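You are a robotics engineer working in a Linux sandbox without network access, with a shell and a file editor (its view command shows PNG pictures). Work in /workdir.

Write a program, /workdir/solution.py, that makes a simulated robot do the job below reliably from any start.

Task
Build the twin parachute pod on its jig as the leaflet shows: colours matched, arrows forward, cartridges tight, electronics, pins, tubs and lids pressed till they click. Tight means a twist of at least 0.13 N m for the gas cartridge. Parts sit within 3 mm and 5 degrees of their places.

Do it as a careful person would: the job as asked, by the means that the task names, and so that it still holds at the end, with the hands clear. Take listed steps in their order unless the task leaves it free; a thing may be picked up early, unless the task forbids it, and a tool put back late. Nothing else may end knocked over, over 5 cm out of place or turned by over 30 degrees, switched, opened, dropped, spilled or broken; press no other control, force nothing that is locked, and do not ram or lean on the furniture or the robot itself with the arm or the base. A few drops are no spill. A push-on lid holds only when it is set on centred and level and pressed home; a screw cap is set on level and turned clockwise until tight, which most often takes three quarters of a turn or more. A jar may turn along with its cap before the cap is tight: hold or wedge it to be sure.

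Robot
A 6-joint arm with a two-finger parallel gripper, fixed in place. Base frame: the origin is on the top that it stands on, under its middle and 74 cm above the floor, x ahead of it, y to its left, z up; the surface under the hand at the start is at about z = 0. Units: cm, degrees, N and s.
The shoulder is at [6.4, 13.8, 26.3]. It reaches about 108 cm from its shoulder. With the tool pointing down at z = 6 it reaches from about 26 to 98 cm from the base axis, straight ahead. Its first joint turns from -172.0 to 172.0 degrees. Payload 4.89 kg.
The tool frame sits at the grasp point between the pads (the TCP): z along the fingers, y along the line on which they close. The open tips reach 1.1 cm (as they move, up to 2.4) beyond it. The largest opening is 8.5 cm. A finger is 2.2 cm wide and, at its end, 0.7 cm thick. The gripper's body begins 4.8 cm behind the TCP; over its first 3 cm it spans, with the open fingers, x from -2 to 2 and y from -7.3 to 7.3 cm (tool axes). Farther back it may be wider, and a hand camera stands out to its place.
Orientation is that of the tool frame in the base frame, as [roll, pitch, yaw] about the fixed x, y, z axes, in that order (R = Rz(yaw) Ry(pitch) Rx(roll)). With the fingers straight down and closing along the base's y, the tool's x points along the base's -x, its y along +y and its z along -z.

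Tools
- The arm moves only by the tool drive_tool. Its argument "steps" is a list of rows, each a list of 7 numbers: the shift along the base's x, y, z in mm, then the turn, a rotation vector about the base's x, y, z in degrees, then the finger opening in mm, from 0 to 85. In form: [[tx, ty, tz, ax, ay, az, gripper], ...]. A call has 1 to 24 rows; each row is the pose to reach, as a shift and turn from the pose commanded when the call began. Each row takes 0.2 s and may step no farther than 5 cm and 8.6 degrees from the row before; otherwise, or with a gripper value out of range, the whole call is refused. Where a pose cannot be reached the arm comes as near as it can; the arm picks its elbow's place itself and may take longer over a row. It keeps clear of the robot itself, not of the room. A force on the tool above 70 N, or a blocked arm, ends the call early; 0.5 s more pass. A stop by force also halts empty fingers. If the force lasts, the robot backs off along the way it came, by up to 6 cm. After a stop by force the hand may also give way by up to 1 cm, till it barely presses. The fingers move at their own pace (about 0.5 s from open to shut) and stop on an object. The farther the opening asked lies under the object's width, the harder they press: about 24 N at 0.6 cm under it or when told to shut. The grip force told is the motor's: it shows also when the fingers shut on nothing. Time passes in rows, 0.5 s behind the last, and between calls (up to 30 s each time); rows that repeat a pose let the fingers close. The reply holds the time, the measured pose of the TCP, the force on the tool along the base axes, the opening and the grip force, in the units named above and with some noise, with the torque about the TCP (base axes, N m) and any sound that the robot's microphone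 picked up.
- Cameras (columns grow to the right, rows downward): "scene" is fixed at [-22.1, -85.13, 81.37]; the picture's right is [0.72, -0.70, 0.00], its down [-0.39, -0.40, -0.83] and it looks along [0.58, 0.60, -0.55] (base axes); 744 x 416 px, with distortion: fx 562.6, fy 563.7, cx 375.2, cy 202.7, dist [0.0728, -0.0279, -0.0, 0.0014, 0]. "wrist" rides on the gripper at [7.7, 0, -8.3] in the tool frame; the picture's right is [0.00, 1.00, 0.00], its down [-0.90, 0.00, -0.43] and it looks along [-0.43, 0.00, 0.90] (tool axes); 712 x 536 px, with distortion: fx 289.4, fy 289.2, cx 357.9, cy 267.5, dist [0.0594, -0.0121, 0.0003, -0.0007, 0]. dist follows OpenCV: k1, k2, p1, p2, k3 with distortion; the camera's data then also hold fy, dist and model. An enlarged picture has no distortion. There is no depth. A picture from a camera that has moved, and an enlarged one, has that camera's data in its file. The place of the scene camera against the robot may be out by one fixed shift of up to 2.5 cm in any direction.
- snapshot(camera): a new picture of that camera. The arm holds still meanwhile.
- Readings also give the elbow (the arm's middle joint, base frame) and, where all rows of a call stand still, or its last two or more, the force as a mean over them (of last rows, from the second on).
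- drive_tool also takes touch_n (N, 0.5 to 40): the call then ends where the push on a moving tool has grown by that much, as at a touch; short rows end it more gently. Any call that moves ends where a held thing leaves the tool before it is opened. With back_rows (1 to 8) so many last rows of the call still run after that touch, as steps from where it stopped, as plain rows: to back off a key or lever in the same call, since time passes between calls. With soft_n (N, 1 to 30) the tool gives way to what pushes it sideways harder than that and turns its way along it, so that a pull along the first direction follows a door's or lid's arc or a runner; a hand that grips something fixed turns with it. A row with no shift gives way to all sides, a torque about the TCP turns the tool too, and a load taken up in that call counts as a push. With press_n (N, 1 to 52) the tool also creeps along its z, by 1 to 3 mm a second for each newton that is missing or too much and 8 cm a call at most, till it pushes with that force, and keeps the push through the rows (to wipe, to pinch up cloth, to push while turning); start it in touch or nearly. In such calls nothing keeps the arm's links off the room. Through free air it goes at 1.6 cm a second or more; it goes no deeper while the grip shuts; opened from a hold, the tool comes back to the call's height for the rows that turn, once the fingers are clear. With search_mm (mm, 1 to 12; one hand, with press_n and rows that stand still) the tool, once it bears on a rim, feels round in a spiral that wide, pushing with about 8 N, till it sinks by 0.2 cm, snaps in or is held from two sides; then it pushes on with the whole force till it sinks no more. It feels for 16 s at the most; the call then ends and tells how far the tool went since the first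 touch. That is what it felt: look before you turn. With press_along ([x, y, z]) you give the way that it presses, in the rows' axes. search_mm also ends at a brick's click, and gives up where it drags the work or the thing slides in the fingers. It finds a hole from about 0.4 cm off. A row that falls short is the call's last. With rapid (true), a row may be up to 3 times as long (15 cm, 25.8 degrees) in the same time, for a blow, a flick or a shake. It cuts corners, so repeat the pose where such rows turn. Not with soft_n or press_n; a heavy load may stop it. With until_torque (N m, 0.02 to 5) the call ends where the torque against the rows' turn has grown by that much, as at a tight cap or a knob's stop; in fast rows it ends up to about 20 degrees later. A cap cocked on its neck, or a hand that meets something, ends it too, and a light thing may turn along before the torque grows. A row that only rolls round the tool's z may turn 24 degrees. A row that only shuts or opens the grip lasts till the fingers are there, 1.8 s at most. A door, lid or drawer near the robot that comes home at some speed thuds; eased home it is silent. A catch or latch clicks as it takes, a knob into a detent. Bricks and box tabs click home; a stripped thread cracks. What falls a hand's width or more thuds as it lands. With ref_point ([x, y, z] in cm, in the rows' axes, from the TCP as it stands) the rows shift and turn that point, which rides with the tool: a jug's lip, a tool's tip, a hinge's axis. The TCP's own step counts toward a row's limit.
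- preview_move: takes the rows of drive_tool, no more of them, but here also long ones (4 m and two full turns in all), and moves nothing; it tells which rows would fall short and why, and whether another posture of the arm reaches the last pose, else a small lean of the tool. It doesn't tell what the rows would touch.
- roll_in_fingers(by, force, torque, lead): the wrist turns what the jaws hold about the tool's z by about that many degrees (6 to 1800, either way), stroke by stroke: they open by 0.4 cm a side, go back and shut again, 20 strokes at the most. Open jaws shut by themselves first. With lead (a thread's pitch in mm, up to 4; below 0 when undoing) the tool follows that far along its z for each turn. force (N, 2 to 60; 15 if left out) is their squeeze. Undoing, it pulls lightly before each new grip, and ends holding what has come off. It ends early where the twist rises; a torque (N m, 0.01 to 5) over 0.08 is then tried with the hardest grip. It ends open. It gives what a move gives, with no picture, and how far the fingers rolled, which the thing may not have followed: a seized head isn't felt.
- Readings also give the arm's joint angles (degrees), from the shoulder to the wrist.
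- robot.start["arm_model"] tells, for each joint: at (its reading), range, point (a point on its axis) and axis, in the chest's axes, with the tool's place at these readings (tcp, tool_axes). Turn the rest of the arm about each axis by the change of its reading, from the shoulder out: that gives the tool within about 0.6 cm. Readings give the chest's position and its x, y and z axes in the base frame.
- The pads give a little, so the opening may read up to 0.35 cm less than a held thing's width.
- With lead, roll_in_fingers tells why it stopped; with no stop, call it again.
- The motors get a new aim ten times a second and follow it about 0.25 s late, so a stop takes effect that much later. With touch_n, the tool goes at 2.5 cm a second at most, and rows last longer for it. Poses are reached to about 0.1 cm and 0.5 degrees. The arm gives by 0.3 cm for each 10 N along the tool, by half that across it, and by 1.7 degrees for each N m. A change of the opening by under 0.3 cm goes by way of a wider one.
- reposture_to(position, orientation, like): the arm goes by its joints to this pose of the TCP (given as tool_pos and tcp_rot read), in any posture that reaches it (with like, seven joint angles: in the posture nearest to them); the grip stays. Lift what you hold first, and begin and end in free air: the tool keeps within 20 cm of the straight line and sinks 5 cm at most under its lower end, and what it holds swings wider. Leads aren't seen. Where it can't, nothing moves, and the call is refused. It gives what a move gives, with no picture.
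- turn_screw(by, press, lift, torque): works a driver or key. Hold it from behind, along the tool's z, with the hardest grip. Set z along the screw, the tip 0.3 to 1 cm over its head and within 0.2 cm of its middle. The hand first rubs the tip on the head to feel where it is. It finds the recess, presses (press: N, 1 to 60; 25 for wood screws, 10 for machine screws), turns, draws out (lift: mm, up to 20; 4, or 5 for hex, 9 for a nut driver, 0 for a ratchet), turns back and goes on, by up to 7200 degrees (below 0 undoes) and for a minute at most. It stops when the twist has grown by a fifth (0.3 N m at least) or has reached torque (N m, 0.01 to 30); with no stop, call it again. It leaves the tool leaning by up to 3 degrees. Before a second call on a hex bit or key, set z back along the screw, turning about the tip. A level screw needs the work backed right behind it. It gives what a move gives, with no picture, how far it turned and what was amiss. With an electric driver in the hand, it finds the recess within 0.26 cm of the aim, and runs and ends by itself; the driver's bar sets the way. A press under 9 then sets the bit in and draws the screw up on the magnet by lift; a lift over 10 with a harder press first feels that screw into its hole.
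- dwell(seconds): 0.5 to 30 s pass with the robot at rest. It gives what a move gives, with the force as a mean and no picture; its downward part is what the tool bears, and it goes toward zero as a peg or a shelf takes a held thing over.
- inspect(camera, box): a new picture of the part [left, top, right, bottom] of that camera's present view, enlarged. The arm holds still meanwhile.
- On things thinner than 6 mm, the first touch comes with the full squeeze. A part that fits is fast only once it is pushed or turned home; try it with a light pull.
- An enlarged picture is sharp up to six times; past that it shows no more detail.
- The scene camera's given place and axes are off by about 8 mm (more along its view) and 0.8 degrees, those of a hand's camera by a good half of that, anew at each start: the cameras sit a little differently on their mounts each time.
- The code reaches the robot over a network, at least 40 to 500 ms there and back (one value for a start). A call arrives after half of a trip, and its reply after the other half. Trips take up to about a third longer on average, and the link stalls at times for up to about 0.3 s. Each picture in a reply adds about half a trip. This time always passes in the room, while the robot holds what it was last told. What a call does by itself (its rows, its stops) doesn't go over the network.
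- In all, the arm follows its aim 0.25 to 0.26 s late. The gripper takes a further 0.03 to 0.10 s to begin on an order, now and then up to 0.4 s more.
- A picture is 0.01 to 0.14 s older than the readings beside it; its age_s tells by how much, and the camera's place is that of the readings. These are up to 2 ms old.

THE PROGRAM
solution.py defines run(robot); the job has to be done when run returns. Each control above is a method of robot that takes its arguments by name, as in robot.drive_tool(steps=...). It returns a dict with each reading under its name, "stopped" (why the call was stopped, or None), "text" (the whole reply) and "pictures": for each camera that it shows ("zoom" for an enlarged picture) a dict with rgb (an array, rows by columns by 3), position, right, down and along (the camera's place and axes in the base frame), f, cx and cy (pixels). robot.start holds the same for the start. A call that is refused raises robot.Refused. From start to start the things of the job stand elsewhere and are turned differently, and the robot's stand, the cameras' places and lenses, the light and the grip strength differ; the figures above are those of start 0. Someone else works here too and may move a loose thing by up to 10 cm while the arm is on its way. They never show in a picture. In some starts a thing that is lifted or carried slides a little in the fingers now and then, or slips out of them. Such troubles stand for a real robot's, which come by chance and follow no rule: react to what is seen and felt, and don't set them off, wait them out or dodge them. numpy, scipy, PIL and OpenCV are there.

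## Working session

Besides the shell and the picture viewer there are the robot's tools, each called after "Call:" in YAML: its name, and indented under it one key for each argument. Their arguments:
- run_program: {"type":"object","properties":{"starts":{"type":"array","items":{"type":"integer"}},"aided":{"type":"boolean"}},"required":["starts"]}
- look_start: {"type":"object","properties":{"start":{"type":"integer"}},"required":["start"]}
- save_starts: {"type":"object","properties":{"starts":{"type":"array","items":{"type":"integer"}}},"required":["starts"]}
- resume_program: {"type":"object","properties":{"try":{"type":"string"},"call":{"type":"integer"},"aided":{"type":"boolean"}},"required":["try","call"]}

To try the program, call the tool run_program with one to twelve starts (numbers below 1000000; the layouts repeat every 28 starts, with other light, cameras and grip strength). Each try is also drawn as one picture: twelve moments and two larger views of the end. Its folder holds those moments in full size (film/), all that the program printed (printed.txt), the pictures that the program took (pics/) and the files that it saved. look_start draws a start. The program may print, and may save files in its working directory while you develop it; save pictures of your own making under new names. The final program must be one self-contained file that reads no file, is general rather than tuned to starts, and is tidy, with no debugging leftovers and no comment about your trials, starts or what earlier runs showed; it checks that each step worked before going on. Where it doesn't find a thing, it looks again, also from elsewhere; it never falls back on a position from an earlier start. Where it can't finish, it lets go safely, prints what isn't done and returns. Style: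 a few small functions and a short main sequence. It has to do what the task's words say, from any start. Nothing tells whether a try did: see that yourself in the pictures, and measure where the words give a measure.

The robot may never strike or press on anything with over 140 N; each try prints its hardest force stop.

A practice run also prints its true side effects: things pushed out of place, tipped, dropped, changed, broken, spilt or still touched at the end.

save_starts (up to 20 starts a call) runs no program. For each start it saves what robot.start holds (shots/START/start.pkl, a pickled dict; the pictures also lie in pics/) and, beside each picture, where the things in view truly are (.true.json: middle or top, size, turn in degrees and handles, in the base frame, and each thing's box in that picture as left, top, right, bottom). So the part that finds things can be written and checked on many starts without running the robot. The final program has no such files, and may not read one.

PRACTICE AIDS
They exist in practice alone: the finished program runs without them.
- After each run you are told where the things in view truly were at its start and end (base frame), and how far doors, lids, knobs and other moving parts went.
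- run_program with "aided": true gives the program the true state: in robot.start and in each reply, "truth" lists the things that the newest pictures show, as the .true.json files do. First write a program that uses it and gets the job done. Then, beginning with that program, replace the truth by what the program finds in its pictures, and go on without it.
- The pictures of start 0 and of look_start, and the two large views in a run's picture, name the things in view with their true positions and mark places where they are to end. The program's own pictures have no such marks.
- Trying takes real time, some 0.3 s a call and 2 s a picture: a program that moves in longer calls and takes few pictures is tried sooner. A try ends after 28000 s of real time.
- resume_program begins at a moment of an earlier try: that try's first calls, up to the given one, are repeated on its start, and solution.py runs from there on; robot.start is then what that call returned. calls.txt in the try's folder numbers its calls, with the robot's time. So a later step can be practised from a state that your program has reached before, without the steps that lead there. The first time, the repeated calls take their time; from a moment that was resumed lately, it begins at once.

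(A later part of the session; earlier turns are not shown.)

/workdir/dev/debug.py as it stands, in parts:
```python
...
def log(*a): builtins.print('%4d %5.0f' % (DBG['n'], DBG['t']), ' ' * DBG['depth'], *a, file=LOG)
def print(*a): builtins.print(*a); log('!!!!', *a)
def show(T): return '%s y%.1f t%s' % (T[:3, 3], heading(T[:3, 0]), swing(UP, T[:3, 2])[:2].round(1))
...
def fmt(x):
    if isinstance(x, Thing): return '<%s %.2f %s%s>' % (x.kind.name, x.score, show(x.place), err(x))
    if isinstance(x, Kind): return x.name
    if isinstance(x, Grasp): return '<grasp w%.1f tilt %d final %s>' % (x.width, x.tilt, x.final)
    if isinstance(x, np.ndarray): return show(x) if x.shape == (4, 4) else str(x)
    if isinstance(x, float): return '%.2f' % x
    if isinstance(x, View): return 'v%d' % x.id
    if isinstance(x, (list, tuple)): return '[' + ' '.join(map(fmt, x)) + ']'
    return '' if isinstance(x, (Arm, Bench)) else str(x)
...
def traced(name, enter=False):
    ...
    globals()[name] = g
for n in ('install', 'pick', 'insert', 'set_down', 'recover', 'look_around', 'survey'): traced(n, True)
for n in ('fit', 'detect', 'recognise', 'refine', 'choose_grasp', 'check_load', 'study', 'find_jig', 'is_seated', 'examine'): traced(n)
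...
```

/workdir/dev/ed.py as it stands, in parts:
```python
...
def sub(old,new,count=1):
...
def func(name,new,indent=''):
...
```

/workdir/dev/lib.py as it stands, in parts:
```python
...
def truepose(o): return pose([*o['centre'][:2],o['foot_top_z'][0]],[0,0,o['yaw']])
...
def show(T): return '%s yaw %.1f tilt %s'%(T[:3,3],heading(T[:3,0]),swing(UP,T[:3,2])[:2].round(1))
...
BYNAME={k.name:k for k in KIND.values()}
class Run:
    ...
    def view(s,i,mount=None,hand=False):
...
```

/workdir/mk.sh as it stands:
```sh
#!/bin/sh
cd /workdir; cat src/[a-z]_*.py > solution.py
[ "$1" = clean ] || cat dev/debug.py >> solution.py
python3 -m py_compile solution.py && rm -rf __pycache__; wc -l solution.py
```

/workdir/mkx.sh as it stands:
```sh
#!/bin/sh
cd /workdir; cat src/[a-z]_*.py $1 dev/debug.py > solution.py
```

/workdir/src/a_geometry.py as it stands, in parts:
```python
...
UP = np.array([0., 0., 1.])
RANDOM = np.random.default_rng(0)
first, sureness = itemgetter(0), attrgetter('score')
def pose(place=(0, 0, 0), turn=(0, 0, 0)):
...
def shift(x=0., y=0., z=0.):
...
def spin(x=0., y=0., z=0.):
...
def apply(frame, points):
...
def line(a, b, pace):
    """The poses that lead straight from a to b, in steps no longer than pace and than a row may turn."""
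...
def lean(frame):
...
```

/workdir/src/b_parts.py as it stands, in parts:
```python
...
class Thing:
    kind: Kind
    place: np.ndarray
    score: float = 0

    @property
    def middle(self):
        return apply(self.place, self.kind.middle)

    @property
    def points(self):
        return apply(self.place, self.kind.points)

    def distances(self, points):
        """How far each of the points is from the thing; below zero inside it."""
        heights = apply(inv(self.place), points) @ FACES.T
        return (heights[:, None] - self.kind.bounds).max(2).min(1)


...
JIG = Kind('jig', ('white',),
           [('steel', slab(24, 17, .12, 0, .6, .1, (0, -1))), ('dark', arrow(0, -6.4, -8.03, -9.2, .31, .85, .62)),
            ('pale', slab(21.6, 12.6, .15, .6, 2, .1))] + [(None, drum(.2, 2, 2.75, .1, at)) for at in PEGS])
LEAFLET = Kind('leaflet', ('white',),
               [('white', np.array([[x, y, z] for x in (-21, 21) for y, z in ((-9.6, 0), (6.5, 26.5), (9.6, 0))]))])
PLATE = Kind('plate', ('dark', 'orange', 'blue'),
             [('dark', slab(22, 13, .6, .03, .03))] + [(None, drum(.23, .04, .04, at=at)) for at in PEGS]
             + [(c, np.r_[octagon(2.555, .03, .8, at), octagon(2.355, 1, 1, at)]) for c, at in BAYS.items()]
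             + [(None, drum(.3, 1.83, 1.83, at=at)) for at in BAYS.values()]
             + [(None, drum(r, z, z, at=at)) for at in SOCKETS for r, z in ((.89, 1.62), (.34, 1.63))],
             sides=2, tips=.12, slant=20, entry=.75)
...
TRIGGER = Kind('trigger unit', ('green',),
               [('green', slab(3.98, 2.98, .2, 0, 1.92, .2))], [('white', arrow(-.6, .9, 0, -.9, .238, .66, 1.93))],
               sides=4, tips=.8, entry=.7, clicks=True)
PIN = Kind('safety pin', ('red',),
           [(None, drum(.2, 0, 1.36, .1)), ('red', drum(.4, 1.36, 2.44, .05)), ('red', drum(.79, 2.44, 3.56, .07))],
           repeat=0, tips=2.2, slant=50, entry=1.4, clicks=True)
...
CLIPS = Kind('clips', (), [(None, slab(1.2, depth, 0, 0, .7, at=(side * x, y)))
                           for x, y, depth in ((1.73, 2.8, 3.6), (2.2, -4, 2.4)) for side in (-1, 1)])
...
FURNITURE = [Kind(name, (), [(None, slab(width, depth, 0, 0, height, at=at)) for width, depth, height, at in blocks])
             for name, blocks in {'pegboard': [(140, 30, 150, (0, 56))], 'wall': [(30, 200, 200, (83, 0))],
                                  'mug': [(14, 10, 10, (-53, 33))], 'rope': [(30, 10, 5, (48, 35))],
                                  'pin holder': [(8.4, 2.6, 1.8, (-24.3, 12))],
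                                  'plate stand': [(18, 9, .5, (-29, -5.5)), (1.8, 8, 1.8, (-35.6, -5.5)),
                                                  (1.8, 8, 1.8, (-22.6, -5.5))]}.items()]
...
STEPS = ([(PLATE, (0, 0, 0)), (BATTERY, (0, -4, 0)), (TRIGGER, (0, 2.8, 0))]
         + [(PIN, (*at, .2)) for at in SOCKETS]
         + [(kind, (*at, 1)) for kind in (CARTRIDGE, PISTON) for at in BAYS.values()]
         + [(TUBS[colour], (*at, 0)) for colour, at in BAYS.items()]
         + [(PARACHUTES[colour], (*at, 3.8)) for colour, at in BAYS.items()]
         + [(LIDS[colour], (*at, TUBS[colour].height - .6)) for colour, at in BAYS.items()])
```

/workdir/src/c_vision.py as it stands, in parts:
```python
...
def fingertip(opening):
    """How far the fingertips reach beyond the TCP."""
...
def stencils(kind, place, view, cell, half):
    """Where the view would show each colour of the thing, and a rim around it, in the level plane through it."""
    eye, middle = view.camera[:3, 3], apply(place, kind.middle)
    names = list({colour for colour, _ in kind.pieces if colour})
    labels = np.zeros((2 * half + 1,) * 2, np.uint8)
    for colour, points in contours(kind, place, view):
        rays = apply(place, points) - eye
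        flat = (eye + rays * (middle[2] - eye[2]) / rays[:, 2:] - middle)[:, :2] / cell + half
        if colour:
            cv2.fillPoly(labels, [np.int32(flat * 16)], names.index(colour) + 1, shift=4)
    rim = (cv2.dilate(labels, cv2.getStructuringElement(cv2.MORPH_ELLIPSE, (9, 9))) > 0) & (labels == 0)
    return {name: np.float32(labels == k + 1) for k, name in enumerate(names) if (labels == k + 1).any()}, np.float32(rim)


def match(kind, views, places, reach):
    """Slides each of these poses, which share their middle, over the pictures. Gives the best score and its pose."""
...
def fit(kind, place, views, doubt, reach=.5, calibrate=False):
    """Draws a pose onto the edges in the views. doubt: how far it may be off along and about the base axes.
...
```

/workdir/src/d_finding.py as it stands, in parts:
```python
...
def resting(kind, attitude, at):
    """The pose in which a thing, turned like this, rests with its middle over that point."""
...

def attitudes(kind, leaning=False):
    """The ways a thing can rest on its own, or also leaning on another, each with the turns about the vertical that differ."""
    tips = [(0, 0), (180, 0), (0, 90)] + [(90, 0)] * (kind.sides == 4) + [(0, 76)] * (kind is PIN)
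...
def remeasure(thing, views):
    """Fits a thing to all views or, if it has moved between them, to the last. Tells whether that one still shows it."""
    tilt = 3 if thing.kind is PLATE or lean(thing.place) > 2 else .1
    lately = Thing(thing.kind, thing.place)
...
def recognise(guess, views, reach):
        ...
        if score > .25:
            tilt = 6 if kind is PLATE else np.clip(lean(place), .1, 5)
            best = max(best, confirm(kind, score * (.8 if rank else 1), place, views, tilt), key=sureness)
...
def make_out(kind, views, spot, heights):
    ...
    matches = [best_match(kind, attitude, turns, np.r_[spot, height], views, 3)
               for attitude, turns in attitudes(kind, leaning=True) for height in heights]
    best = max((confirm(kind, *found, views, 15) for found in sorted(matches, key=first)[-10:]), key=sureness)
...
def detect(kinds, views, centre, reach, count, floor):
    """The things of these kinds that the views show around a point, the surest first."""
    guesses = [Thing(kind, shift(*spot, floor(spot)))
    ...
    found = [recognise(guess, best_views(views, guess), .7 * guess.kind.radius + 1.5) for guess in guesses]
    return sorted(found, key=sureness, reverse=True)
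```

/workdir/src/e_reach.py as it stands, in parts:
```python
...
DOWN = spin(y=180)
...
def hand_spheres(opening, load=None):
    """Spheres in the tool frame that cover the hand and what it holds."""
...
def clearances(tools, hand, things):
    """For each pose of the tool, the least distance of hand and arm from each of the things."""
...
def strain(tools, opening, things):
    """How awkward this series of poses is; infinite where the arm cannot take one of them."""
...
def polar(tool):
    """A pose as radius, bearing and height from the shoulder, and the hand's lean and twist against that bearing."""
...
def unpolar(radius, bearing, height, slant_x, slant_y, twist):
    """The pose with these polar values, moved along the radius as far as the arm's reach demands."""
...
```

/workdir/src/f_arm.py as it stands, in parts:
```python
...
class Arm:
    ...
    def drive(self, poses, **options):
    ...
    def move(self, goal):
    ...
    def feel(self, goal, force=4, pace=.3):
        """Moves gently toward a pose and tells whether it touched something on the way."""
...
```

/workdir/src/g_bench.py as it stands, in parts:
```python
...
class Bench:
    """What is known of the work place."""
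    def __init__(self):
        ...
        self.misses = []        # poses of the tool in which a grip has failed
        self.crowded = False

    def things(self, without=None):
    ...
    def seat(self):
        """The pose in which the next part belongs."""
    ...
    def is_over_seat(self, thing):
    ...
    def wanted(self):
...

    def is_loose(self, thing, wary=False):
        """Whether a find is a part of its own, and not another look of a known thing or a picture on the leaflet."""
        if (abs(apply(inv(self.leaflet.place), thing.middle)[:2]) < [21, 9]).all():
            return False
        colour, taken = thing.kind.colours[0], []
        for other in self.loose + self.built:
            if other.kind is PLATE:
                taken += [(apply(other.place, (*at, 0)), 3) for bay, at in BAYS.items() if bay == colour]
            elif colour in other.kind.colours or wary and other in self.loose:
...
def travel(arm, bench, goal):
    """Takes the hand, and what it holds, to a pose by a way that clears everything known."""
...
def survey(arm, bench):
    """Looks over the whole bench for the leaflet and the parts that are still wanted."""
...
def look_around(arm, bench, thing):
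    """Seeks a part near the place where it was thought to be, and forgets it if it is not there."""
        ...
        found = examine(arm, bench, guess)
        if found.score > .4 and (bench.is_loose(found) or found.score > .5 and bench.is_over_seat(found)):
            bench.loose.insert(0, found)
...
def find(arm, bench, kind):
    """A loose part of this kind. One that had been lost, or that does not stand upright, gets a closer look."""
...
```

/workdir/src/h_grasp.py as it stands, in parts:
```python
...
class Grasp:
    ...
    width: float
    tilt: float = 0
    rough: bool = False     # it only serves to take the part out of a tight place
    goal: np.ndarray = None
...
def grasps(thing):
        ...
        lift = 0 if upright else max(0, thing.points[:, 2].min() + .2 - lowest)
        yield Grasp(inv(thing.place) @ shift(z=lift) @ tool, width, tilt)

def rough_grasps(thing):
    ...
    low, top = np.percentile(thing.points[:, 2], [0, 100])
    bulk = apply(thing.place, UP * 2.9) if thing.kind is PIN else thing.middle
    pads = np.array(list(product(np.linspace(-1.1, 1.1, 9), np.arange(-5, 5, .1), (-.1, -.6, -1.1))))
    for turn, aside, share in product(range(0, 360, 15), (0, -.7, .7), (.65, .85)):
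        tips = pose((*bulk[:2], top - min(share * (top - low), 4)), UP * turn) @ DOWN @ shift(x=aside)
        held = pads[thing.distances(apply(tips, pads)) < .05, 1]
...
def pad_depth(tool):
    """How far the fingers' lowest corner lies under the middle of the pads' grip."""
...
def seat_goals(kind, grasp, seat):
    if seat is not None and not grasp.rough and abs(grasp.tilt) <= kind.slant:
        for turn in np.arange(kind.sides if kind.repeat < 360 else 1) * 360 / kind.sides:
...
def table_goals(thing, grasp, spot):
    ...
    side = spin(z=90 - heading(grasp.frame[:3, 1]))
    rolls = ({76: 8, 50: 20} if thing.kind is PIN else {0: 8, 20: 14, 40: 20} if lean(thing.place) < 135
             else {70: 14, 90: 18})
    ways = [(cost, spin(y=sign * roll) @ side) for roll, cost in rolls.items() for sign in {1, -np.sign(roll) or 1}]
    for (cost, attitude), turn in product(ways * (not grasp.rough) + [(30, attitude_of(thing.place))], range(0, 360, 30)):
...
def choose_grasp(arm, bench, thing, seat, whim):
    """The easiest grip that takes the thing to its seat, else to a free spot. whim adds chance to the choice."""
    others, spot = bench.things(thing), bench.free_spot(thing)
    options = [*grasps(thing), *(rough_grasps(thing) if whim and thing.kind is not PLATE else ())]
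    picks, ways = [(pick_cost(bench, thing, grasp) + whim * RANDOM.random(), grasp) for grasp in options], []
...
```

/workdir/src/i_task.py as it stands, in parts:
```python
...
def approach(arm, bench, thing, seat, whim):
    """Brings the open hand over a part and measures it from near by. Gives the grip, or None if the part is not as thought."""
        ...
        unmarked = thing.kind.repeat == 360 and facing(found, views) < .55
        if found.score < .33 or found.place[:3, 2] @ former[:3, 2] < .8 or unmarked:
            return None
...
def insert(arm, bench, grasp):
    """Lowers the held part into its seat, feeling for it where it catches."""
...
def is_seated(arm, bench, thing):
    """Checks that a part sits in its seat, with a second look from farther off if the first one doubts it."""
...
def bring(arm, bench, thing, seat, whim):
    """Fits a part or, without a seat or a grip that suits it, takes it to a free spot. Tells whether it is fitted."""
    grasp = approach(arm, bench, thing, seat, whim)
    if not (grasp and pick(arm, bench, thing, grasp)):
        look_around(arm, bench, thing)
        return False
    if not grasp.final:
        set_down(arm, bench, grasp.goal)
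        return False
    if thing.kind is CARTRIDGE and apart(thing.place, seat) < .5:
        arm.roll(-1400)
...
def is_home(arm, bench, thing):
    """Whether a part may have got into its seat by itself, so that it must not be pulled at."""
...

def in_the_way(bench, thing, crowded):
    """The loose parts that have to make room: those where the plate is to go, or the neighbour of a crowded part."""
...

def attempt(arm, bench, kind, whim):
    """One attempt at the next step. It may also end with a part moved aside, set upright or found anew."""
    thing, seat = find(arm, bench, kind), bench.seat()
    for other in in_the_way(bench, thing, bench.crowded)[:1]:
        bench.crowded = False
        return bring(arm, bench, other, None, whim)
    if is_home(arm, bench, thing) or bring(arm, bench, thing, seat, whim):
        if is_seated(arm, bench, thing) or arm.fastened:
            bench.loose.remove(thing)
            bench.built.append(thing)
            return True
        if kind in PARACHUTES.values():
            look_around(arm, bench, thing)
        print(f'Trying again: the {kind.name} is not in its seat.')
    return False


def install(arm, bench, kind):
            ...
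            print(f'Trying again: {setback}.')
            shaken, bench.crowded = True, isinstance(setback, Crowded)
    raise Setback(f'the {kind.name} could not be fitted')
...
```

```bash
cd /workdir && grep -c "def make_out\|def is_home\|def is_in_reach" src/*.py | grep -v ':0'; ./mk.sh; cat > dev/t28.py <<'E'
exec(open('/workdir/dev/lib.py').read())
class A:
    def reaches(s,p): return True
def bench_of(n):
    R=Run(n);b=Bench();J=[f for f in R.fits if f[1]=='jig'][-1][4][1];b.jig=Thing(JIG,J);b.fixed+=[b.jig]+[Thing(k,J) for k in FURNITURE]
    f=[f for f in R.fits if f[1]=='leaflet'][0];b.leaflet=Thing(LEAFLET,f[4][1]);T=R.D['views'][f[3][-1]][5]
    for name,os_ in T.items():
        if name in BYNAME and name not in('leaflet','jig','plate'):
            for o in os_: b.loose.append(Thing(BYNAME[name],truepose(o) if o['tilt']<30 else resting(BYNAME[name],spin(z=o['yaw'])@spin(y=90),np.r_[o['centre'][:2],0])))
    b.loose.append(Thing(PLATE,[f for f in R.fits if f[1]=='plate' and len(f[3])==2 and 'detect' not in f[0]][0][4][1]))
    return b
if __name__=='__main__':
  seen={}
  for n in sorted(x.split('/')[-1] for x in glob.glob('runs/0[12]*')):
    if n[:3] in('018','019','020','021','022','025'): seen[int(n.split('start')[1])]=n
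  B={}
  for s,n in sorted(seen.items()):
    b=bench_of(n);out=[];t0=time.time();B[s]=(b.jig.place,b.leaflet.place,[(t.kind.name,t.place) for t in b.loose])
    for kind,_ in STEPS:
        t=next((x for x in b.loose if x.kind is kind),None);seat=b.seat()
        if t:
            try:
                g=choose_grasp(A(),b,t,seat,0);H=hand_spheres(g.opening)
                g1=clearances([t.place@g.frame],H,b.things(t)).min();g2=clearances([shift(z=kind.slack)@g.goal@g.frame],H,b.things(t)).min()
                if min(g1,g2)<.05 or not g.final: out.append('%s %.2f/%.2f t%d%s'%(kind.name,g1,g2,g.tilt,'' if g.final else ' NF'))
            except Crowded: out.append(kind.name+' CROWDED')
            b.loose.remove(t)
        b.built.append(Thing(kind,seat))
        if kind is PLATE: b.fixed.append(Thing(CLIPS,seat))
    print(s,'%.0fs'%(time.time()-t0),' | '.join(out),flush=True)
  pickle.dump(B,open('out/benches.pkl','wb'))
E
timeout 560 python3 dev/t28.py
```

```text
src/d_finding.py:1
src/h_grasp.py:1
src/i_task.py:1
1461 solution.py
0 9s 
1 8s Traceback (most recent call last):
  File "/workdir/dev/t28.py", line 18, in <module>
    b=bench_of(n);out=[];t0=time.time();B[s]=(b.jig.place,b.leaflet.place,[(t.kind.name,t.place) for t in b.loose])
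  File "/workdir/dev/t28.py", line 5, in bench_of
    R=Run(n);b=Bench();J=[f for f in R.fits if f[1]=='jig'][-1][4][1];b.jig=Thing(JIG,J);b.fixed+=[b.jig]+[Thing(k,J) for k in FURNITURE]
                         ~~~~~~~~~~~~~~~~~~~~~~~~~~~~~~~~~~^^^^
IndexError: list index out of range
```

```bash
cd /workdir && sed -i "s/if n\[:3\] in('018','019','020','021','022','025'):/if n[:3] in('015','016','017','018','020','021','022','025') and 'install battery' in open(f'runs\/{n}\/log.txt').read():/" dev/t28.py && timeout 570 python3 dev/t28.py 2>&1 | tr '\n' ';' | cut -c1-2500
```

```text
0 8s ;1 8s ;2 8s ;3 10s ;4 9s gas cartridge 0.87/1.49 t-10 NF;5 10s safety pin -0.02/1.18 t-50;6 10s gas cartridge 0.87/1.49 t-10 NF | gas cartridge 0.94/1.55 t-20 NF;7 9s gas cartridge 0.94/1.56 t-20 NF | gas cartridge 0.87/1.49 t-10 NF;8 8s gas cartridge 0.87/1.49 t-10 NF;9 9s ;10 8s ;11 9s gas cartridge 0.87/1.49 t-10 NF;12 8s ;13 10s ;14 9s ;15 10s ;16 9s ;17 9s ;18 9s ;19 10s gas cartridge 0.87/1.49 t-10 NF;20 9s ;21 9s ;22 9s ;23 9s ;24 10s gas cartridge 0.87/1.49 t-10 NF;25 8s safety pin 0.05/0.64 t-100 NF | gas cartridge 0.94/1.56 t-20 NF;26 10s ;27 10s ;
```

```bash
cd /workdir && python3 - <<'E'
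import sys; sys.path.insert(0,'/workdir/dev')
from ed import *
sub("def print(*a): builtins.print(*a); log('!!!!', *a)","def print(*a): a[0].startswith('Trying') or builtins.print(a[0][:70] if a[0].startswith('Stopped') else a[0][-700:]); log('!!!!', *a)")
E
cat > fd <<'E'
#!/usr/bin/env python3
# per step digest of fault runs
import sys,re,glob
for pat in sys.argv[1:]:
  for f in sorted(glob.glob(f'/workdir/runs/{pat}/log.txt')):
    steps=[]
    for l in open(f):
        n=l[:4].strip();t=l[11:].strip()
        if t.startswith('install'): steps.append([n+' '+t[8:].replace('safety ','').replace('gas ','').replace('orange ','o').replace('blue ','b')+':'])
        if not steps: continue
        a=steps[-1].append
        if t.startswith('INJECT'): a('INJ')
        elif '!!!!' in t:
            for k,v in (('left the f','lost'),('out of reach','REACH'),('get hold','MISS'),('not click','NOCLICK'),('no room','CROWD'),('was found','NF'),('slid too','slid'),('not go in','NOIN'),('not in its','NOTSEAT'),('early','EARLY'),('Stopped','STOP'),('built','ok'),('',t[5:40])):
                if k in t: a(v);break
        elif t.startswith('examine'):
            m=re.search(r'<.*? (\d\.\d+) .* t\[(.*?)\] ERR \[(.*?)\] yaw \S+ tilt (\d+)',t)
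            if m:
                ln=sum(float(x)**2 for x in m[2].split())**.5;e=sum(float(x)**2 for x in m[3].split())**.5
                a(f'ex{m[1][1:]}/{m[4]}'+('' if e<.4 and abs(ln-int(m[4]))<8 else f'(e{e:.0f},{ln:.0f})'))
        elif t.startswith('set_down'): a('sd')
        elif t.startswith('survey') and len(steps)>1: a('SURVEY')
        elif 'pop' in t and 'heard' in t: a('pop')
        elif 'passed its limit' in t: a('FORCE')
    def rl(s):
        o=[]
        for x in s:
            if o and o[-1][0]==x:o[-1][1]+=1
            else:o.append([x,1])
        o=[x+(f'*{k}' if k>1 else '') for x,k in o];o=o if len(o)<18 else o[:14]+['...']+o[-2:]
        return ' '.join(o).replace('INJ lost','I')
    print(f.split('/')[3],'|',' | '.join(rl(s) for s in steps if len(s)>1))
E
chmod +x fd; ./mkx.sh dev/faults.py
```

```text
(no output)
```

Call:
run_program:
  starts: [25,26,27,19]
  aided: true

```text
start 25: the program ran to its end; ended at 2183 s after 1238 calls; force stops 0; side effects: pod lid main on the floor; picture: runs/026_start25/film.png
truly, at the start (base frame, cm): carrier plate middle [46.9, -12.9, 3.0], turned 110.0 degrees; white piston middle [68.7, -39.6, 1.4], turned 126.0 degrees; orange packed parachute middle [72.6, -8.9, 2.7], turned -93.0 degrees; white piston middle [87.3, -35.7, 1.4], turned -98.0 degrees; blue packed parachute middle [74.8, -26.9, 1.9], turned 29.0 degrees; green trigger unit middle [56.0, 1.3, 1.0], turned -130.0 degrees; yellow backup battery middle [42.2, 8.0, 0.9], turned 1.0 degrees; gas cartridge middle [95.8, -43.6, 1.2], turned -9.0 degrees; gas cartridge middle [80.0, -31.0, 1.2], turned 122.0 degrees; orange tub middle [96.1, -28.4, 5.0], turned 130.0 degrees; blue tub middle [63.8, -48.2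, 4.2], turned -141.0 degrees; orange lid middle [84.5, -60.0, 0.8], turned 145.0 degrees; blue lid middle [77.2, -45.6, 0.8], turned 132.0 degrees; red safety pin middle [43.3, 20.6, 1.8], turned -133.0 degrees; red safety pin middle [82.0, -12.3, 0.8], turned -22.0 degrees; leaflet middle [83.1, 4.6, 13.3], turned -44.0 degrees
truly, at the end (base frame, cm): carrier plate middle [61.2, -16.7, 3.1], turned -45.0 degrees; white piston middle [58.4, -10.2, 4.7], turned 132.0 degrees; orange packed parachute middle [58.1, -10.2, 8.8], turned 169.0 degrees; blue packed parachute middle [67.5, -19.4, 8.0], turned 6.0 degrees; green trigger unit middle [63.2, -14.7, 3.3], turned -45.0 degrees; yellow backup battery middle [58.3, -19.5, 3.2], turned -45.0 degrees; orange tub middle [58.3, -10.3, 7.3], turned 90.0 degrees; blue tub middle [67.5, -19.5, 6.5], turned -135.0 degrees; blue lid middle [77.2, -45.6, 0.8], turned 132.0 degrees; red safety pin middle [63.2, -24.6, 4.3], turned 167.0 degrees; red safety pin middle [53.3, -14.7, 4.3], turned 86.0 degrees
Stopped: the orange lid could not be fitted. Not fitted: orange lid, b

start 26: the program ran to its end; ended at 1605 s after 877 calls; force stops 0; side effects: none; picture: runs/026_start26/film.png
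truly, at the start (base frame, cm): carrier plate middle [32.0, -18.8, 1.4], turned 143.0 degrees; white piston middle [68.6, -54.1, 1.4], turned 84.0 degrees; orange packed parachute middle [70.1, -14.3, 2.7], turned 61.0 degrees; white piston middle [70.9, -27.9, 1.4], turned -1.0 degrees; blue packed parachute middle [53.8, -53.8, 1.9], turned 28.0 degrees; green trigger unit middle [58.6, 3.3, 1.0], turned -19.0 degrees; yellow backup battery middle [36.5, 14.9, 0.9], turned 143.0 degrees; gas cartridge middle [61.7, -9.8, 1.2], turned -7.0 degrees; gas cartridge middle [55.6, -36.9, 1.2], turned 109.0 degrees; orange tub middle [40.2, -41.2, 5.0], turned -166.0 degrees; blue tub middle [66.1, -36.6, 4.2], turned 79.0 degrees; orange lid middle [76.4, -43.5, 0.8], turned 139.0 degrees; blue lid middle [81.1, -11.4, 0.8], turned -21.0 degrees; red safety pin middle [39.1, -8.1, 1.8], turned -13.0 degrees; red safety pin middle [49.4, -1.8, 1.8], turned -144.0 degrees; leaflet middle [67.7, 14.2, 13.3], turned -46.0 degrees
truly, at the end (base frame, cm): carrier plate middle [54.1, -16.6, 3.1], turned -45.0 degrees; white piston middle [68.6, -54.1, 1.4], turned 84.0 degrees; orange packed parachute middle [70.1, -14.3, 2.7], turned 61.0 degrees; white piston middle [70.9, -27.9, 1.4], turned -1.0 degrees; blue packed parachute middle [53.8, -53.8, 1.9], turned 28.0 degrees; green trigger unit middle [56.1, -14.6, 3.3], turned -45.0 degrees; yellow backup battery middle [51.3, -19.5, 3.2], turned -45.0 degrees; gas cartridge middle [61.7, -9.8, 1.2], turned -7.0 degrees; gas cartridge middle [55.6, -36.9, 1.2], turned 109.0 degrees; orange tub middle [40.2, -41.2, 5.0], turned -166.0 degrees; blue tub middle [66.1, -36.6, 4.2], turned 79.0 degrees; orange lid middle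 [76.4, -43.5, 0.8], turned 139.0 degrees; blue lid middle [81.1, -11.4, 0.8], turned -21.0 degrees; red safety pin middle [46.2, -14.7, 4.3], turned -13.0 degrees; red safety pin middle [41.3, -29.4, 1.8], turned -10.0 degrees
Stopped: the safety pin could not be fitted. Not fitted: safety pin, g

start 27: the program ran to its end; ended at 1255 s after 639 calls; force stops 0; side effects: none; picture: runs/026_start27/film.png
truly, at the start (base frame, cm): carrier plate middle [26.0, -21.0, 2.9], turned -90.0 degrees; white piston middle [27.2, -91.5, 1.4], turned -114.0 degrees; orange packed parachute middle [22.7, -80.3, 2.7], turned 57.0 degrees; white piston middle [32.2, -67.7, 1.4], turned -39.0 degrees; blue packed parachute middle [40.6, -65.0, 1.9], turned -124.0 degrees; green trigger unit middle [37.0, -21.7, 1.0], turned -142.0 degrees; yellow backup battery middle [40.5, -31.9, 0.9], turned -51.0 degrees; gas cartridge middle [13.4, -58.9, 1.2], turned -106.0 degrees; gas cartridge middle [15.0, -53.2, 1.2], turned -143.0 degrees; orange tub middle [50.6, -70.2, 5.0], turned 47.0 degrees; blue tub middle [36.2, -86.1, 4.2], turned -148.0 degrees; orange lid middle [5.9, -72.1, 0.8], turned 164.0 degrees; blue lid middle [52.3, -81.1, 0.8], turned -146.0 degrees; red safety pin middle [43.3, -49.0, 1.8], turned 68.0 degrees; red safety pin middle [9.6, -35.4, 1.8], turned 114.0 degrees
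truly, at the end (base frame, cm): carrier plate middle [31.5, -50.0, 3.1], turned -90.0 degrees; white piston middle [33.9, -43.5, 4.7], turned -149.0 degrees; orange packed parachute middle [22.7, -80.3, 2.7], turned 57.0 degrees; white piston middle [34.1, -56.6, 4.7], turned -34.0 degrees; blue packed parachute middle [40.6, -65.0, 1.9], turned -124.0 degrees; green trigger unit middle [34.3, -50.0, 3.3], turned -89.0 degrees; yellow backup battery middle [27.5, -50.0, 3.2], turned -90.0 degrees; orange tub middle [47.2, -45.9, 2.9], turned 178.0 degrees; blue tub middle [36.3, -86.2, 4.2], turned -148.0 degrees; orange lid middle [5.9, -72.1, 0.8], turned 164.0 degrees; blue lid middle [52.3, -81.1, 0.8], turned -146.0 degrees; red safety pin middle [27.3, -43.0, 4.3], turned -172.0 degrees; red safety pin middle [27.3, -57.0, 4.3], turned 66.0 degrees; leaflet middle [59.4, -40.8, 13.3], turned -92.0 degrees
Stopped: the orange tub could not be fitted. Not fitted: orange tub, b

start 19: the program ran to its end; ended at 4190 s after 1905 calls; force stops 0; side effects: none; picture: runs/026_start19/film.png
truly, at the start (base frame, cm): carrier plate middle [33.9, -17.1, 2.3], turned -109.0 degrees; white piston middle [21.7, -84.5, 1.4], turned -83.0 degrees; orange packed parachute middle [33.7, -75.7, 2.7], turned -81.0 degrees; white piston middle [12.9, -67.8, 1.4], turned 125.0 degrees; blue packed parachute middle [21.3, -71.7, 1.9], turned 85.0 degrees; green trigger unit middle [6.2, -41.5, 1.0], turned 6.0 degrees; yellow backup battery middle [54.4, -28.6, 0.9], turned -165.0 degrees; gas cartridge middle [40.8, -45.2, 1.2], turned 142.0 degrees; gas cartridge middle [10.4, -91.9, 1.2], turned -6.0 degrees; orange tub middle [34.3, -91.9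, 5.0], turned -165.0 degrees; blue tub middle [48.0, -93.6, 4.2], turned 138.0 degrees; orange lid middle [15.7, -37.8, 0.8], turned 165.0 degrees; blue lid middle [7.6, -57.5, 0.8], turned -14.0 degrees; red safety pin middle [42.5, -51.2, 1.8], turned -90.0 degrees; red safety pin middle [24.9, -46.3, 2.4], turned -165.0 degrees; leaflet middle [55.7, -55.6, 13.3], turned -91.0 degrees
truly, at the end (base frame, cm): carrier plate middle [31.5, -55.0, 3.1], turned -90.0 degrees; white piston middle [33.9, -61.6, 4.7], turned 66.0 degrees; orange packed parachute middle [34.0, -75.6, 2.7], turned -81.0 degrees; white piston middle [34.0, -48.6, 4.7], turned 54.0 degrees; blue packed parachute middle [21.3, -71.7, 1.9], turned 85.0 degrees; green trigger unit middle [34.3, -55.0, 3.3], turned -90.0 degrees; yellow backup battery middle [27.5, -55.0, 3.2], turned -90.0 degrees; orange tub middle [42.2, -50.0, 4.1], turned 90.0 degrees; blue tub middle [48.0, -93.6, 4.2], turned 138.0 degrees; orange lid middle [15.7, -37.8, 0.8], turned 165.0 degrees; blue lid middle [7.6, -57.5, 0.8], turned -14.0 degrees; red safety pin middle [27.3, -62.0, 4.3], turned -119.0 degrees; red safety pin middle [27.3, -48.0, 4.3], turned 64.0 degrees; leaflet middle [56.5, -56.1, 13.3], turned -91.0 degrees
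Stopped: the orange tub could not be fitted. Not fitted: orange tub, b
```

```bash
cd /workdir && ./fd '026*'
```

```text
026_start19 | 23 plate: ex.49/0 sd | 128 battery: I ex.73/88 sd*2 ex.69/90 NOIN sd | 336 pin: I ex.53/91 sd*2 | 471 cartridge: sd I ex.67/0 | 555 piston: I ex.59/0 | 616 piston: I ex.56/90 sd | 699 otub: I ex.32/105 ex.09/105(e10,85) SURVEY ex.32/105*2 ex.23/105 NF SURVEY ex.33/105 ex.31/105 ex.12/105(e5,50) NF ... NF STOP
026_start25 | 23 plate: ex.66/0 ex.74/92 ex.93/0 | 143 battery: I ex.71/90 sd | 254 pin: I ex.76/76 | 344 cartridge: I ex.73/180 sd*3 | 470 cartridge: sd | 517 piston: I ex.60/0 | 577 piston: I ex.70/0 | 634 otub: I ex.46/90 sd | 736 oparachute: I ex.62/90 NOTSEAT sd | 842 olid: I ex.30/97(e160,179) ex.20/97(e160,159) SURVEY NF SURVEY NF SURVEY NF SURVEY NF SURVEY ... NF STOP
026_start26 | 23 plate: ex.77/0 ex.76/0 ex.72/0 CROWD MISS ex.31/0(e47,7) lost ex.57/2 | 209 battery: I ex.76/0 | 294 pin: ex.70/91 I ex.39/180 ex.01/180(e14,65) | 390 pin: SURVEY ex.42/180 ex.75/0 ex.63/0 sd*20 STOP
026_start27 | 82 battery: I ex.84/90 sd NOIN sd | 243 pin: I ex.75/91 sd | 349 cartridge: I ex.71/0 | 405 cartridge: lost ex.63/90 sd | 487 piston: I ex.76/0 | 543 piston: I ex.65/0 | 601 otub: I ex.55/90 CROWD*19 STOP
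```

```bash
cd /workdir && ./sh_ 026_start26 23 175 "choose|examine|look_around|!!!|pick|loose|MOVED" 150 22; echo; ./sh_ 026_start26 23 45 "cand <(plate|safety|gas)" 130 6
```

```text
 41 60 loose 15 of 15
 41 60 look_around <gas cartridge .48 [61.64 -9.8 2.26] y.0 t[161.9 -76.3] ERR [-.06 -.02 -.14] yaw -7.0 tilt 0>
 60 119 examine -> <gas cartridge .77 [61.66 -9.78 -.02] y52.4 t[0. 0.] ERR [-.04 .02 -.01] yaw -7.0 tilt 0> v18
 60 119 loose 15 of 15
 60 119 look_around <battery .54 [36.54 14.87 1.8] y143.5 t[96.9 -147.4] ERR [-.01 -.06 .03] yaw 143.0 tilt 0>
 79 157 examine -> <battery .76 [36.51 14.93 -0.] y142.8 t[0. 0.] ERR [.01 .03 -.03] yaw 143.0 tilt 0> v24
 79 157 loose 15 of 15
 79 157 look_around <gas cartridge .55 [55.55 -36.98 2.24] y-.0 t[128.7 123.] ERR [-.02 -.11 -.17] yaw 109.0 tilt 0>
 99 201 examine -> <gas cartridge .72 [55.59 -36.92 -.04] y48.7 t[0. 0.] ERR [-.01 -.02 -.04] yaw 109.0 tilt 0> v30
 99 201 loose 15 of 15
 99 201 !!!! Trying again: there is no room to grip the plate.
 101 201 cg <blue parachute .70 [25.84 -16.78 -.06] y-.3 t[-0. -0.] ERR [-27.96 37.02 -.08] yaw 28.0 tilt 0>  w4.8 tilt 10 final False> v30
 107 218 pick <blue parachute .70 [25. -16.57 -0.] y-.3 t[0. 0.] ERR [-28.8 37.23 -.03] yaw 28.0 tilt 0> <grasp w4.8 tilt 10 final False>
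 111 225 !!!! Trying again: the fingers did not get hold of the blue parachute.
 113 228 look_around <blue parachute .70 [25. -16.57 -0.] y-.3 t[0. 0.] ERR [-28.8 37.23 -.03] yaw 28.0 tilt 0>
 132 258 examine -> <blue parachute .31 [24.97 -16.78 -.99] y10.9 t[-0. 6.7] ERR [-28.61 37.02 -1.02] yaw 28.0 tilt 0> v38
 132 258 loose 14 of 15
 134 258 cg <plate .65 [32. -18.77 .65] y142.8 t[2. -1.7] ERR [-.02 -0. 0.] yaw 143.0 tilt 3>  w4.7 tilt 0 final True> v38
 141 277 pick <plate .65 [32.11 -18.7 .72] y142.7 t[2.1 -1.6] ERR [.09 .08 .07] yaw 143.0 tilt 3> <grasp w4.7 tilt 0 final True>
 147 286 !!!! Trying again: the plate left the fingers.
 149 290 look_around <plate .00 [35.63 -18.74 0.] y.0 t[0. 0.] ERR [3.43 .06 -2.65] yaw 143.0 tilt 3>
 152 295 MOVED plate [[32.2, -18.8, 3.4]] -> [32.6, -19.1, 1.4] 2

 41 60 cand <pin .74 [49.38 -1.89 .17] y.0 t[0. 0.] ERR [-.02 -.09 .15] yaw -144.0 tilt 0>
 41 60 cand <pin .71 [39.04 -8.1 .18] y-.1 t[-0. 0.] ERR [-.06 0. .16] yaw -13.0 tilt 0>
 41 60 cand <plate .65 [32. -18.77 .65] y142.8 t[2. -1.7] ERR [-.02 -0. 0.] yaw 143.0 tilt 3>
 41 60 cand <gas cartridge .55 [55.55 -36.98 2.24] y-.0 t[128.7 123.] ERR [-.02 -.11 -.17] yaw 109.0 tilt 0>
 41 60 cand <gas cartridge .48 [61.64 -9.8 2.26] y.0 t[161.9 -76.3] ERR [-.06 -.02 -.14] yaw -7.0 tilt 0>
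 41 60 cand <gas cartridge .40 [36.4 14.69 1.28] y-48.5 t[-60.5 -68.4] ERR [-26.2 25.29 .05] yaw -7.0 tilt 0>
```

```bash
cd /workdir && ./sh_ 026_start27 112 200 "examine|!!!|pick|load|search|set_down" 160 12; echo;  ./sh_ 026_start26 480 520 "pick|set_down" 160 4
```

```text
 122 212 examine -> <battery .84 [46.07 -33.86 .89] y40.9 t[67.6 58.5] ERR [-.05 -.02 -0.] yaw 41.0 tilt 90> v33
 130 232 pick <battery .84 [46.13 -33.91 .67] y41.2 t[58.6 51.2] ERR [-.01 -.05 -.05] yaw 41.0 tilt 90> <grasp w5.0 tilt -110 final False>
 133 237 set_down [18.12 -69.41 .9] y-49.1 t[58.5 -67.6]
 135 239 load v36 slid [-.23 -.01 .41] [.02 0. -.45] <battery .91 [46.42 -34.27 2.49] y41.4 t[58.4 51.4] ERR [.38 -.41 -.22] yaw 41.0 tilt 90> w 5.0
 138 246 load v37 slid [-.01 -.01 0.] [-.04 0. -.09] <battery .96 [18.11 -69.39 4.9] y-48.7 t[58.8 -67.] ERR [-.35 -.37 -.38] yaw -49.0 tilt 101> w 5.0
 150 266 pick <battery .00 [18.67 -69.15 .84] y-50.9 t[56.4 -69.5] ERR [-0. -0. -.05] yaw -51.0 tilt 90> <grasp w5.0 tilt -40 final True>
 156 273 load v40 slid [-.06 .02 .15] [.07 0. -.01] <battery .98 [18.76 -69.14 2.7] y-50.9 t[56.4 -69.5] ERR [-.02 .01 -.19] yaw -51.0 tilt 90> w 5.01
 159 280 load v41 slid [.01 0. -.01] [.06 -0. -.03] <battery .96 [27.49 -50.04 5.28] y-89.9 t[-.2 -.1] ERR [-.21 -.04 -.05] yaw -90.0 tilt 1> w 5.01
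 162 292 > drive {'press_n': 16, 'search_mm': 4} [29.41, -50.29, 5.16] F [.0, -.5, 1.5] w 5.01 went: [.28, -.32, -.16] ; row 6: it sank and bears again, or is h
 164 308 > drive {'press_n': 16, 'search_mm': 4} [29.41, -51.15, 5.16] F [2.6, 1.1, 8.0] w 5.01 went: [-.01, -.86, -.01]
 167 311 load v42 slid [.01 -0. -.02] [-.05 0. .02] <battery .97 [27.72 -50.97 4.95] y-95.1 t[-.3 1.4] ERR [-.15 .03 .02] yaw -96.0 tilt 1> w 5.01
 169 314 load v43 slid [-.01 0. .01] [.06 0. -.02] <battery .96 [27.47 -50.03 5.38] y-90.1 t[.1 -0.] ERR [-.13 -.03 -.04] yaw -90.0 tilt 1> w 5.01

 497 949 pick <pin .00 [38.37 -29.31 3.69] y-105.5 t[-178.5 -21.7] ERR [-.03 -.01 .11] yaw -44.0 tilt 180> <grasp w1.6 tilt -150 final False>
 500 954 set_down [41.36 -29.33 3.57] y44.5 t[-63. 167.9]
 517 988 pick <pin .00 [41.39 -29.28 3.71] y44.5 t[128.4 126.] ERR [-.01 .01 .13] yaw 105.0 tilt 180> <grasp w1.6 tilt -150 final False>
```

```bash
cd /workdir && cat > /tmp/e6.py <<'E'
import sys; sys.path.insert(0,'/workdir/dev')
from ed import *
func('attitudes','''
def attitudes(kind, anyhow=False):
    """The ways a thing can stand or lie (anyhow: also upside down or leaning), each with its turns about the vertical."""
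    tips = [(0, 0), (0, 90)] + [(90, 0)] * (kind is TRIGGER) + [(0, 76)] * (kind is PIN)
    tips += [(180, 0), (25, 0), (0, 25), (0, 55), (0, 125), (0, 155)] * anyhow
    for x, y in tips[:1] if kind is PLATE else tips:
        yield spin(x, y), np.arange(0, 360 if y else kind.repeat or 1, 15)
''')
sub("attitudes(kind, leaning=True)","attitudes(kind, anyhow=True)")
sub("np.clip(lean(place), .1, 5)","np.clip(lean(place), .1, 2)")
sub("tilt = 3 if thing.kind is PLATE or lean(thing.place) > 2 else .1","tilt = 3 if thing.kind is PLATE else np.clip(lean(thing.place) - 2, .1, 2)")
sub('''        if colour:
            cv2.fillPoly(labels, [np.int32(flat * 16)], names.index(colour) + 1, shift=4)
''','''        cv2.fillPoly(labels, [np.int32(flat * 16)], names.index(colour) + 1 if colour else 255, shift=4)
''')
sub('''    return sorted(found, key=sureness, reverse=True)''','''    return sorted(found, key=lambda thing: -thing.score * (3 if thing.kind is PLATE else 1))''')
sub('''show around a point, the surest first."""''','''show around a point: the plate, then the surest first."""''')
sub('''    tilt: float = 0
''','''    seats: bool = False     # whether the part can be fitted with it
''')
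sub("lift) @ tool, width, tilt)","lift) @ tool, width, seats)")
sub('''        yield Grasp(inv(thing.place) @ shift(z=lift)''','''        seats = abs(tilt) <= kind.slant and (upright or height - pad_depth(spin(y=tilt)) > kind.entry)
        yield Grasp(inv(thing.place) @ shift(z=lift)''')
sub("and not grasp.rough and abs(grasp.tilt) <= kind.slant:","and grasp.seats:")
sub("(x.width, x.tilt, x.final)","(x.width, 999 if x.rough else 180 - lean(x.frame), x.final)")
sub('''    rolls = ({76: 8, 50: 20} if thing.kind is PIN else {0: 8, 20: 14, 40: 20} if lean(thing.place) < 135
             else {70: 14, 90: 18})
''','''    rolls = ({70: 14, 90: 18, 110: 22} if lean(thing.place) > 135 else {76: 8, 50: 20} if thing.kind is PIN
             else {0: 8, 20: 16})
''')
sub("if whim and thing.kind is not PLATE else ()","if thing.kind is not PLATE else ()")
sub('''    bulk = apply(thing.place, UP * 2.9) if thing.kind is PIN else thing.middle
''','')
sub("pose((*bulk[:2], top","pose((*thing.bulk[:2], top")
sub('''    @property
    def points(self):''','''    @property
    def bulk(self):
        return apply(self.place, 2.9 * UP) if self.kind is PIN else self.middle

    @property
    def points(self):''')
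sub('''        self.crowded = False
''','')
sub("found.score > .4 and (bench.is_loose(found) or found.score > .5 and bench.is_over_seat(found))","found.score > .27 and bench.is_loose(found) or found.score > .45 and bench.is_over_seat(found)")
sub("found.score < .33 or","found.score < (.33 if lean(former) < 2 else .22) or")
func('in_the_way','''
def drag_out(arm, bench, thing):
    """Draws a part toward open space, with the shut fingers resting on its top."""
    others, top, ways = bench.things(thing), np.r_[thing.bulk[:2], thing.points[:, 2].max()], []
    for bearing in range(0, 360, 20):
        pull = apply(spin(z=bearing), (4, 0, 0))
        room = sum(min(1.5, other.distances(thing.points + share * pull).min()) for other in others for share in (.4, 1))
        for slant, turn in product((0, 20, 40), range(0, 360, 90)):
            tool = pose(top, UP * bearing) @ spin(y=slant) @ spin(z=turn) @ DOWN @ shift(z=-fingertip(0))
            ways.append((strain([tool, pose(pull) @ tool], 0, others) - 3 * room + 3 * RANDOM.random(), tool, pull))
    _, tool, pull = min(ways, key=first)
    arm.opening = 0
    travel(arm, bench, shift(z=4) @ tool)
    if arm.feel(shift(z=thing.bulk[2] - top[2]) @ tool, 2, .15):
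        arm.drive(line(arm.tool, pose(pull) @ arm.tool, .3), press_n=3, press_along=[0, 0, -1], soft_n=5)
    arm.move(unpolar(*polar(shift(z=4) @ arm.tool)))
    look_around(arm, bench, thing)


def make_room(arm, bench, thing, whim):
    """Moves a near neighbour away from a part that cannot be gripped, or the part away from what hems it in."""
    near = [other for other in bench.loose if other is not thing and other.kind is not PLATE
            and other.distances(thing.points).min() < 2 + other.kind.height / 2]
    if near and (thing.kind is PLATE or RANDOM.random() < .6):
        bring(arm, bench, RANDOM.choice(near), None, whim)
    else:
        drag_out(arm, bench, thing)
''')
func('attempt','''
def attempt(arm, bench, kind, whim):
    """One attempt at the next step. It may also end with a part moved aside, set upright or found anew."""
    thing, seat = find(arm, bench, kind), bench.seat()
    for other in bench.loose:
        if kind is PLATE and other is not thing and (abs(apply(inv(seat), other.points)[:, :2]) < [11.8, 7.3]).all(1).any():
            return bring(arm, bench, other, None, whim)
    if is_home(arm, bench, thing) or bring(arm, bench, thing, seat, whim):
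        if is_seated(arm, bench, thing) or arm.fastened:
            bench.loose.remove(thing)
            bench.built.append(thing)
            return True
        print(f'Trying again: the {kind.name} is not in its seat.')
        look_around(arm, bench, thing)
    return False
''')
sub('''    grasp = approach(arm, bench, thing, seat, whim)
''','''    try:
        grasp = approach(arm, bench, thing, seat, whim)
    except Crowded:
        if seat is None:
            raise
        make_room(arm, bench, thing, whim)
        return False
''')
sub("shaken, bench.crowded = True, isinstance(setback, Crowded)","shaken = True")
sub("'look_around', 'survey'): traced(n, True)","'look_around', 'survey', 'drag_out', 'make_room'): traced(n, True)")
E
python3 /tmp/e6.py; sed -i "s/        elif t.startswith('set_down'): a('sd')/        elif t.startswith(('set_down','drag_out','make_room')): a({'s':'sd','d':'drag','m':'room'}[t[0]])/" fd; cat > dev/t29.py <<'E'
# offline replay of the first survey
exec(open('/workdir/dev/lib.py').read())
from multiprocessing import Pool
def one(n):
    global look_down_on
    try: R=Run(n);f=[f for f in R.fits if f[1]=='leaflet'][0]
    except Exception: return n,[],{}
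    b=Bench();J=[g for g in R.fits if g[1]=='jig'][-1][4][1];b.jig=Thing(JIG,J);V=[R.view(i) for i in f[3]];T=V[-1].truth;it=iter(V)
    if not T: return n,[],{}
    look_down_on=lambda *a:next(it);survey(None,b);out=[];S={}
    for t in b.loose:
        c=apply(t.place,UP*.75) if t.kind is PLATE else t.middle;o=min(T[t.kind.name],key=lambda o:norm(c-o['centre']));e=norm(c-o['centre']);S.setdefault(t.kind.name,[]).append(t.score)
        if e>1 or abs(lean(t.place)-o['tilt'])>20: out.append('%s s%.2f e%.1f lean %d/%d'%(t.kind.name,t.score,e,lean(t.place),o['tilt']))
    w=b.wanted();[w.remove(t.kind) for t in b.loose];out+=['MISSING '+k.name for k in w]
    return n,out,S
N=sorted(x.split('/')[-1] for p in sys.argv[1].split(',') for x in glob.glob('runs/'+p));A={}
for n,out,S in Pool(2).map(one,N):
    if out: print(n,out)
    for k,v in S.items(): A.setdefault(k,[]).extend(v)
print(len(N),' | '.join('%s %.2f %.2f'%(k,min(v),np.median(v)) for k,v in A.items()))
E
OMP_NUM_THREADS=1 timeout 570 python3 dev/t29.py '018*,02[0126]*'
```

```text
018_start0 ['MISSING battery']
020_start0 ['MISSING battery']
021_start11 ['MISSING trigger unit']
021_start13 ['MISSING trigger unit']
021_start16 ['gas cartridge s0.43 e25.4 lean 90/0']
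021_start9 ['MISSING battery']
32 plate 0.52 0.65 | blue lid 0.77 0.82 | orange lid 0.64 0.72 | trigger unit 0.53 0.68 | orange parachute 0.55 0.68 | piston 0.55 0.67 | safety pin 0.50 0.71 | orange tub 0.42 0.62 | blue tub 0.45 0.64 | blue parachute 0.49 0.58 | gas cartridge 0.43 0.51 | battery 0.38 0.51
```

```bash
cd /workdir && cat > dev/t30.py <<'E'
exec(open('/workdir/dev/lib.py').read())
ims=[];L=[]
for n,name in (('020_start0','battery'),('021_start11','trigger unit'),('021_start13','trigger unit'),('021_start9','battery'),('021_start16','gas cartridge')):
    R=Run(n);f=[f for f in R.fits if f[1]=='leaflet'][0];b=Bench();J=[g for g in R.fits if g[1]=='jig'][-1][4][1];b.jig=Thing(JIG,J);V=[R.view(i) for i in f[3]];T=V[-1].truth;k=BYNAME[name]
    P=match(LEAFLET,V,[J@pose((0,30,0),UP*t) for t in range(-24,25,4)],25)[1];P=fit(LEAFLET,P,V,[3,3,.01,.01,.01,5],2.5)[1]
    print(n,[apply(inv(P),o['centre']) for o in T[name]],T['leaflet'][0]['centre'],T['leaflet'][0]['yaw'],show(P)[:32],[(round(float(t.score),2),round(float(min(norm(t.middle-o['centre']) for o in T[name])),1),apply(inv(J),t.middle)[:2].round().tolist()) for t in detect([k],V,J[:3,3],60,8,b.floor)[:3]])
E
python3 dev/t30.py | sed 's/array//g; s/  */ /g'
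```

```text
Traceback (most recent call last):
  File "/workdir/dev/t30.py", line 6, in <module>
    print(n,[apply(inv(P),o['centre']) for o in T[name]],T['leaflet'][0]['centre'],T['leaflet'][0]['yaw'],show(P)[:32],[(round(float(t.score),2),round(float(min(norm(t.middle-o['centre']) for o in T[name])),1),apply(inv(J),t.middle)[:2].round().tolist()) for t in detect([k],V,J[:3,3],60,8,b.floor)[:3]])
                                                ~^^^^^^
KeyError: 'battery'
```

```bash
cd /workdir && sed -i "s/T=V\[-1\].truth;/T=next(v[5] for v in R.D['views'][f[3][-1]:] if name in v[5]);/" dev/t30.py && python3 dev/t30.py | sed 's/array//g; s/  */ /g'; for r in 020_start0 021_start11 021_start13 021_start9; do grep -c survey runs/$r/log.txt; done | tr '\n' ' '
```

```text
020_start0 [([ -9.36, -48.89, 0.9 ])] [45.6, 24.0, 13.3] 1.0 [45.57 23.08 -0. ] yaw 0.6 tilt [(0.34, 40.1, [19.0, -4.0]), (0.31, 23.6, [5.0, -20.0]), (0.18, 48.4, [5.0, 25.0])]
021_start11 [([ 1.75, -45.56, 1. ])] [51.4, -50.7, 13.3] -91.0 [ 50.49 -50.72 -0. ] yaw -91.3 [(0.13, 69.5, [-51.0, 34.0]), (0.11, 68.8, [-50.0, 34.0]), (0.0, 67.4, [2.0, 51.0])]
021_start13 [([-16.38, -51.07, 1. ])] [77.2, 10.2, 13.3] -41.0 [76.96 10.02 -0. ] yaw -42.7 ti [(0.14, 1.3, [-23.0, -23.0]), (0.0, 66.3, [-2.0, 41.0]), (0.0, 72.7, [3.0, 47.0])]
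021_start9 [([-30.03, -24.22, 0.9 ])] [62.3, -28.4, 13.3] -94.0 [ 61.42 -28.28 0. ] yaw -94.1 [(0.3, 55.5, [16.0, -2.0]), (0.29, 79.8, [41.0, 3.0]), (0.17, 46.1, [5.0, 22.0])]
021_start16 [([ 3.91, -42.62, 1.2 ]), ([ 26.03, -10.39, 1.2 ])] [62.0, -43.0, 13.3] -87.0 [ 61.32 -42.97 -0. ] yaw -87.7 [(0.55, 0.1, [-6.0, -13.0]), (0.43, 25.4, [-13.0, 12.0]), (0.38, 26.8, [-16.0, 12.0])]
2 2 2 2 
```

```bash
cd /workdir && cat > /tmp/e7.py <<'E'
import sys; sys.path.insert(0,'/workdir/dev')
from ed import *
func('is_loose','''
    def is_loose(self, thing, wary=False):
        """Whether a find is a part of its own, and not another look of a known thing or a picture on the leaflet."""
        alike = [other for other in self.loose + self.built
                 if thing.kind.colours[0] in other.kind.colours or wary and other in self.loose]
        return not ((abs(apply(inv(self.leaflet.place), thing.middle)[:2]) < [21, 8]).all()
                    or any(other.covers(thing) or other.kind is not PLATE and thing.covers(other) for other in alike))
''','    ')
sub('''    def distances(self, points):''','''    def covers(self, other):
        """Whether, seen from above, the other's middle lies within this thing."""
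        return self.distances([np.r_[other.middle[:2], self.middle[2]]])[0] < .3

    def distances(self, points):''')
E
python3 /tmp/e7.py; OMP_NUM_THREADS=1 timeout 570 python3 dev/t29.py '021_start1[2-8],026*'; ./mkx.sh dev/faults.py
```

```text
021_start13 ['MISSING trigger unit']
11 plate 0.52 0.64 | blue lid 0.77 0.81 | piston 0.63 0.69 | orange lid 0.64 0.72 | safety pin 0.52 0.70 | blue tub 0.45 0.64 | trigger unit 0.61 0.68 | orange tub 0.42 0.61 | orange parachute 0.62 0.67 | gas cartridge 0.31 0.51 | battery 0.44 0.51 | blue parachute 0.52 0.59
```

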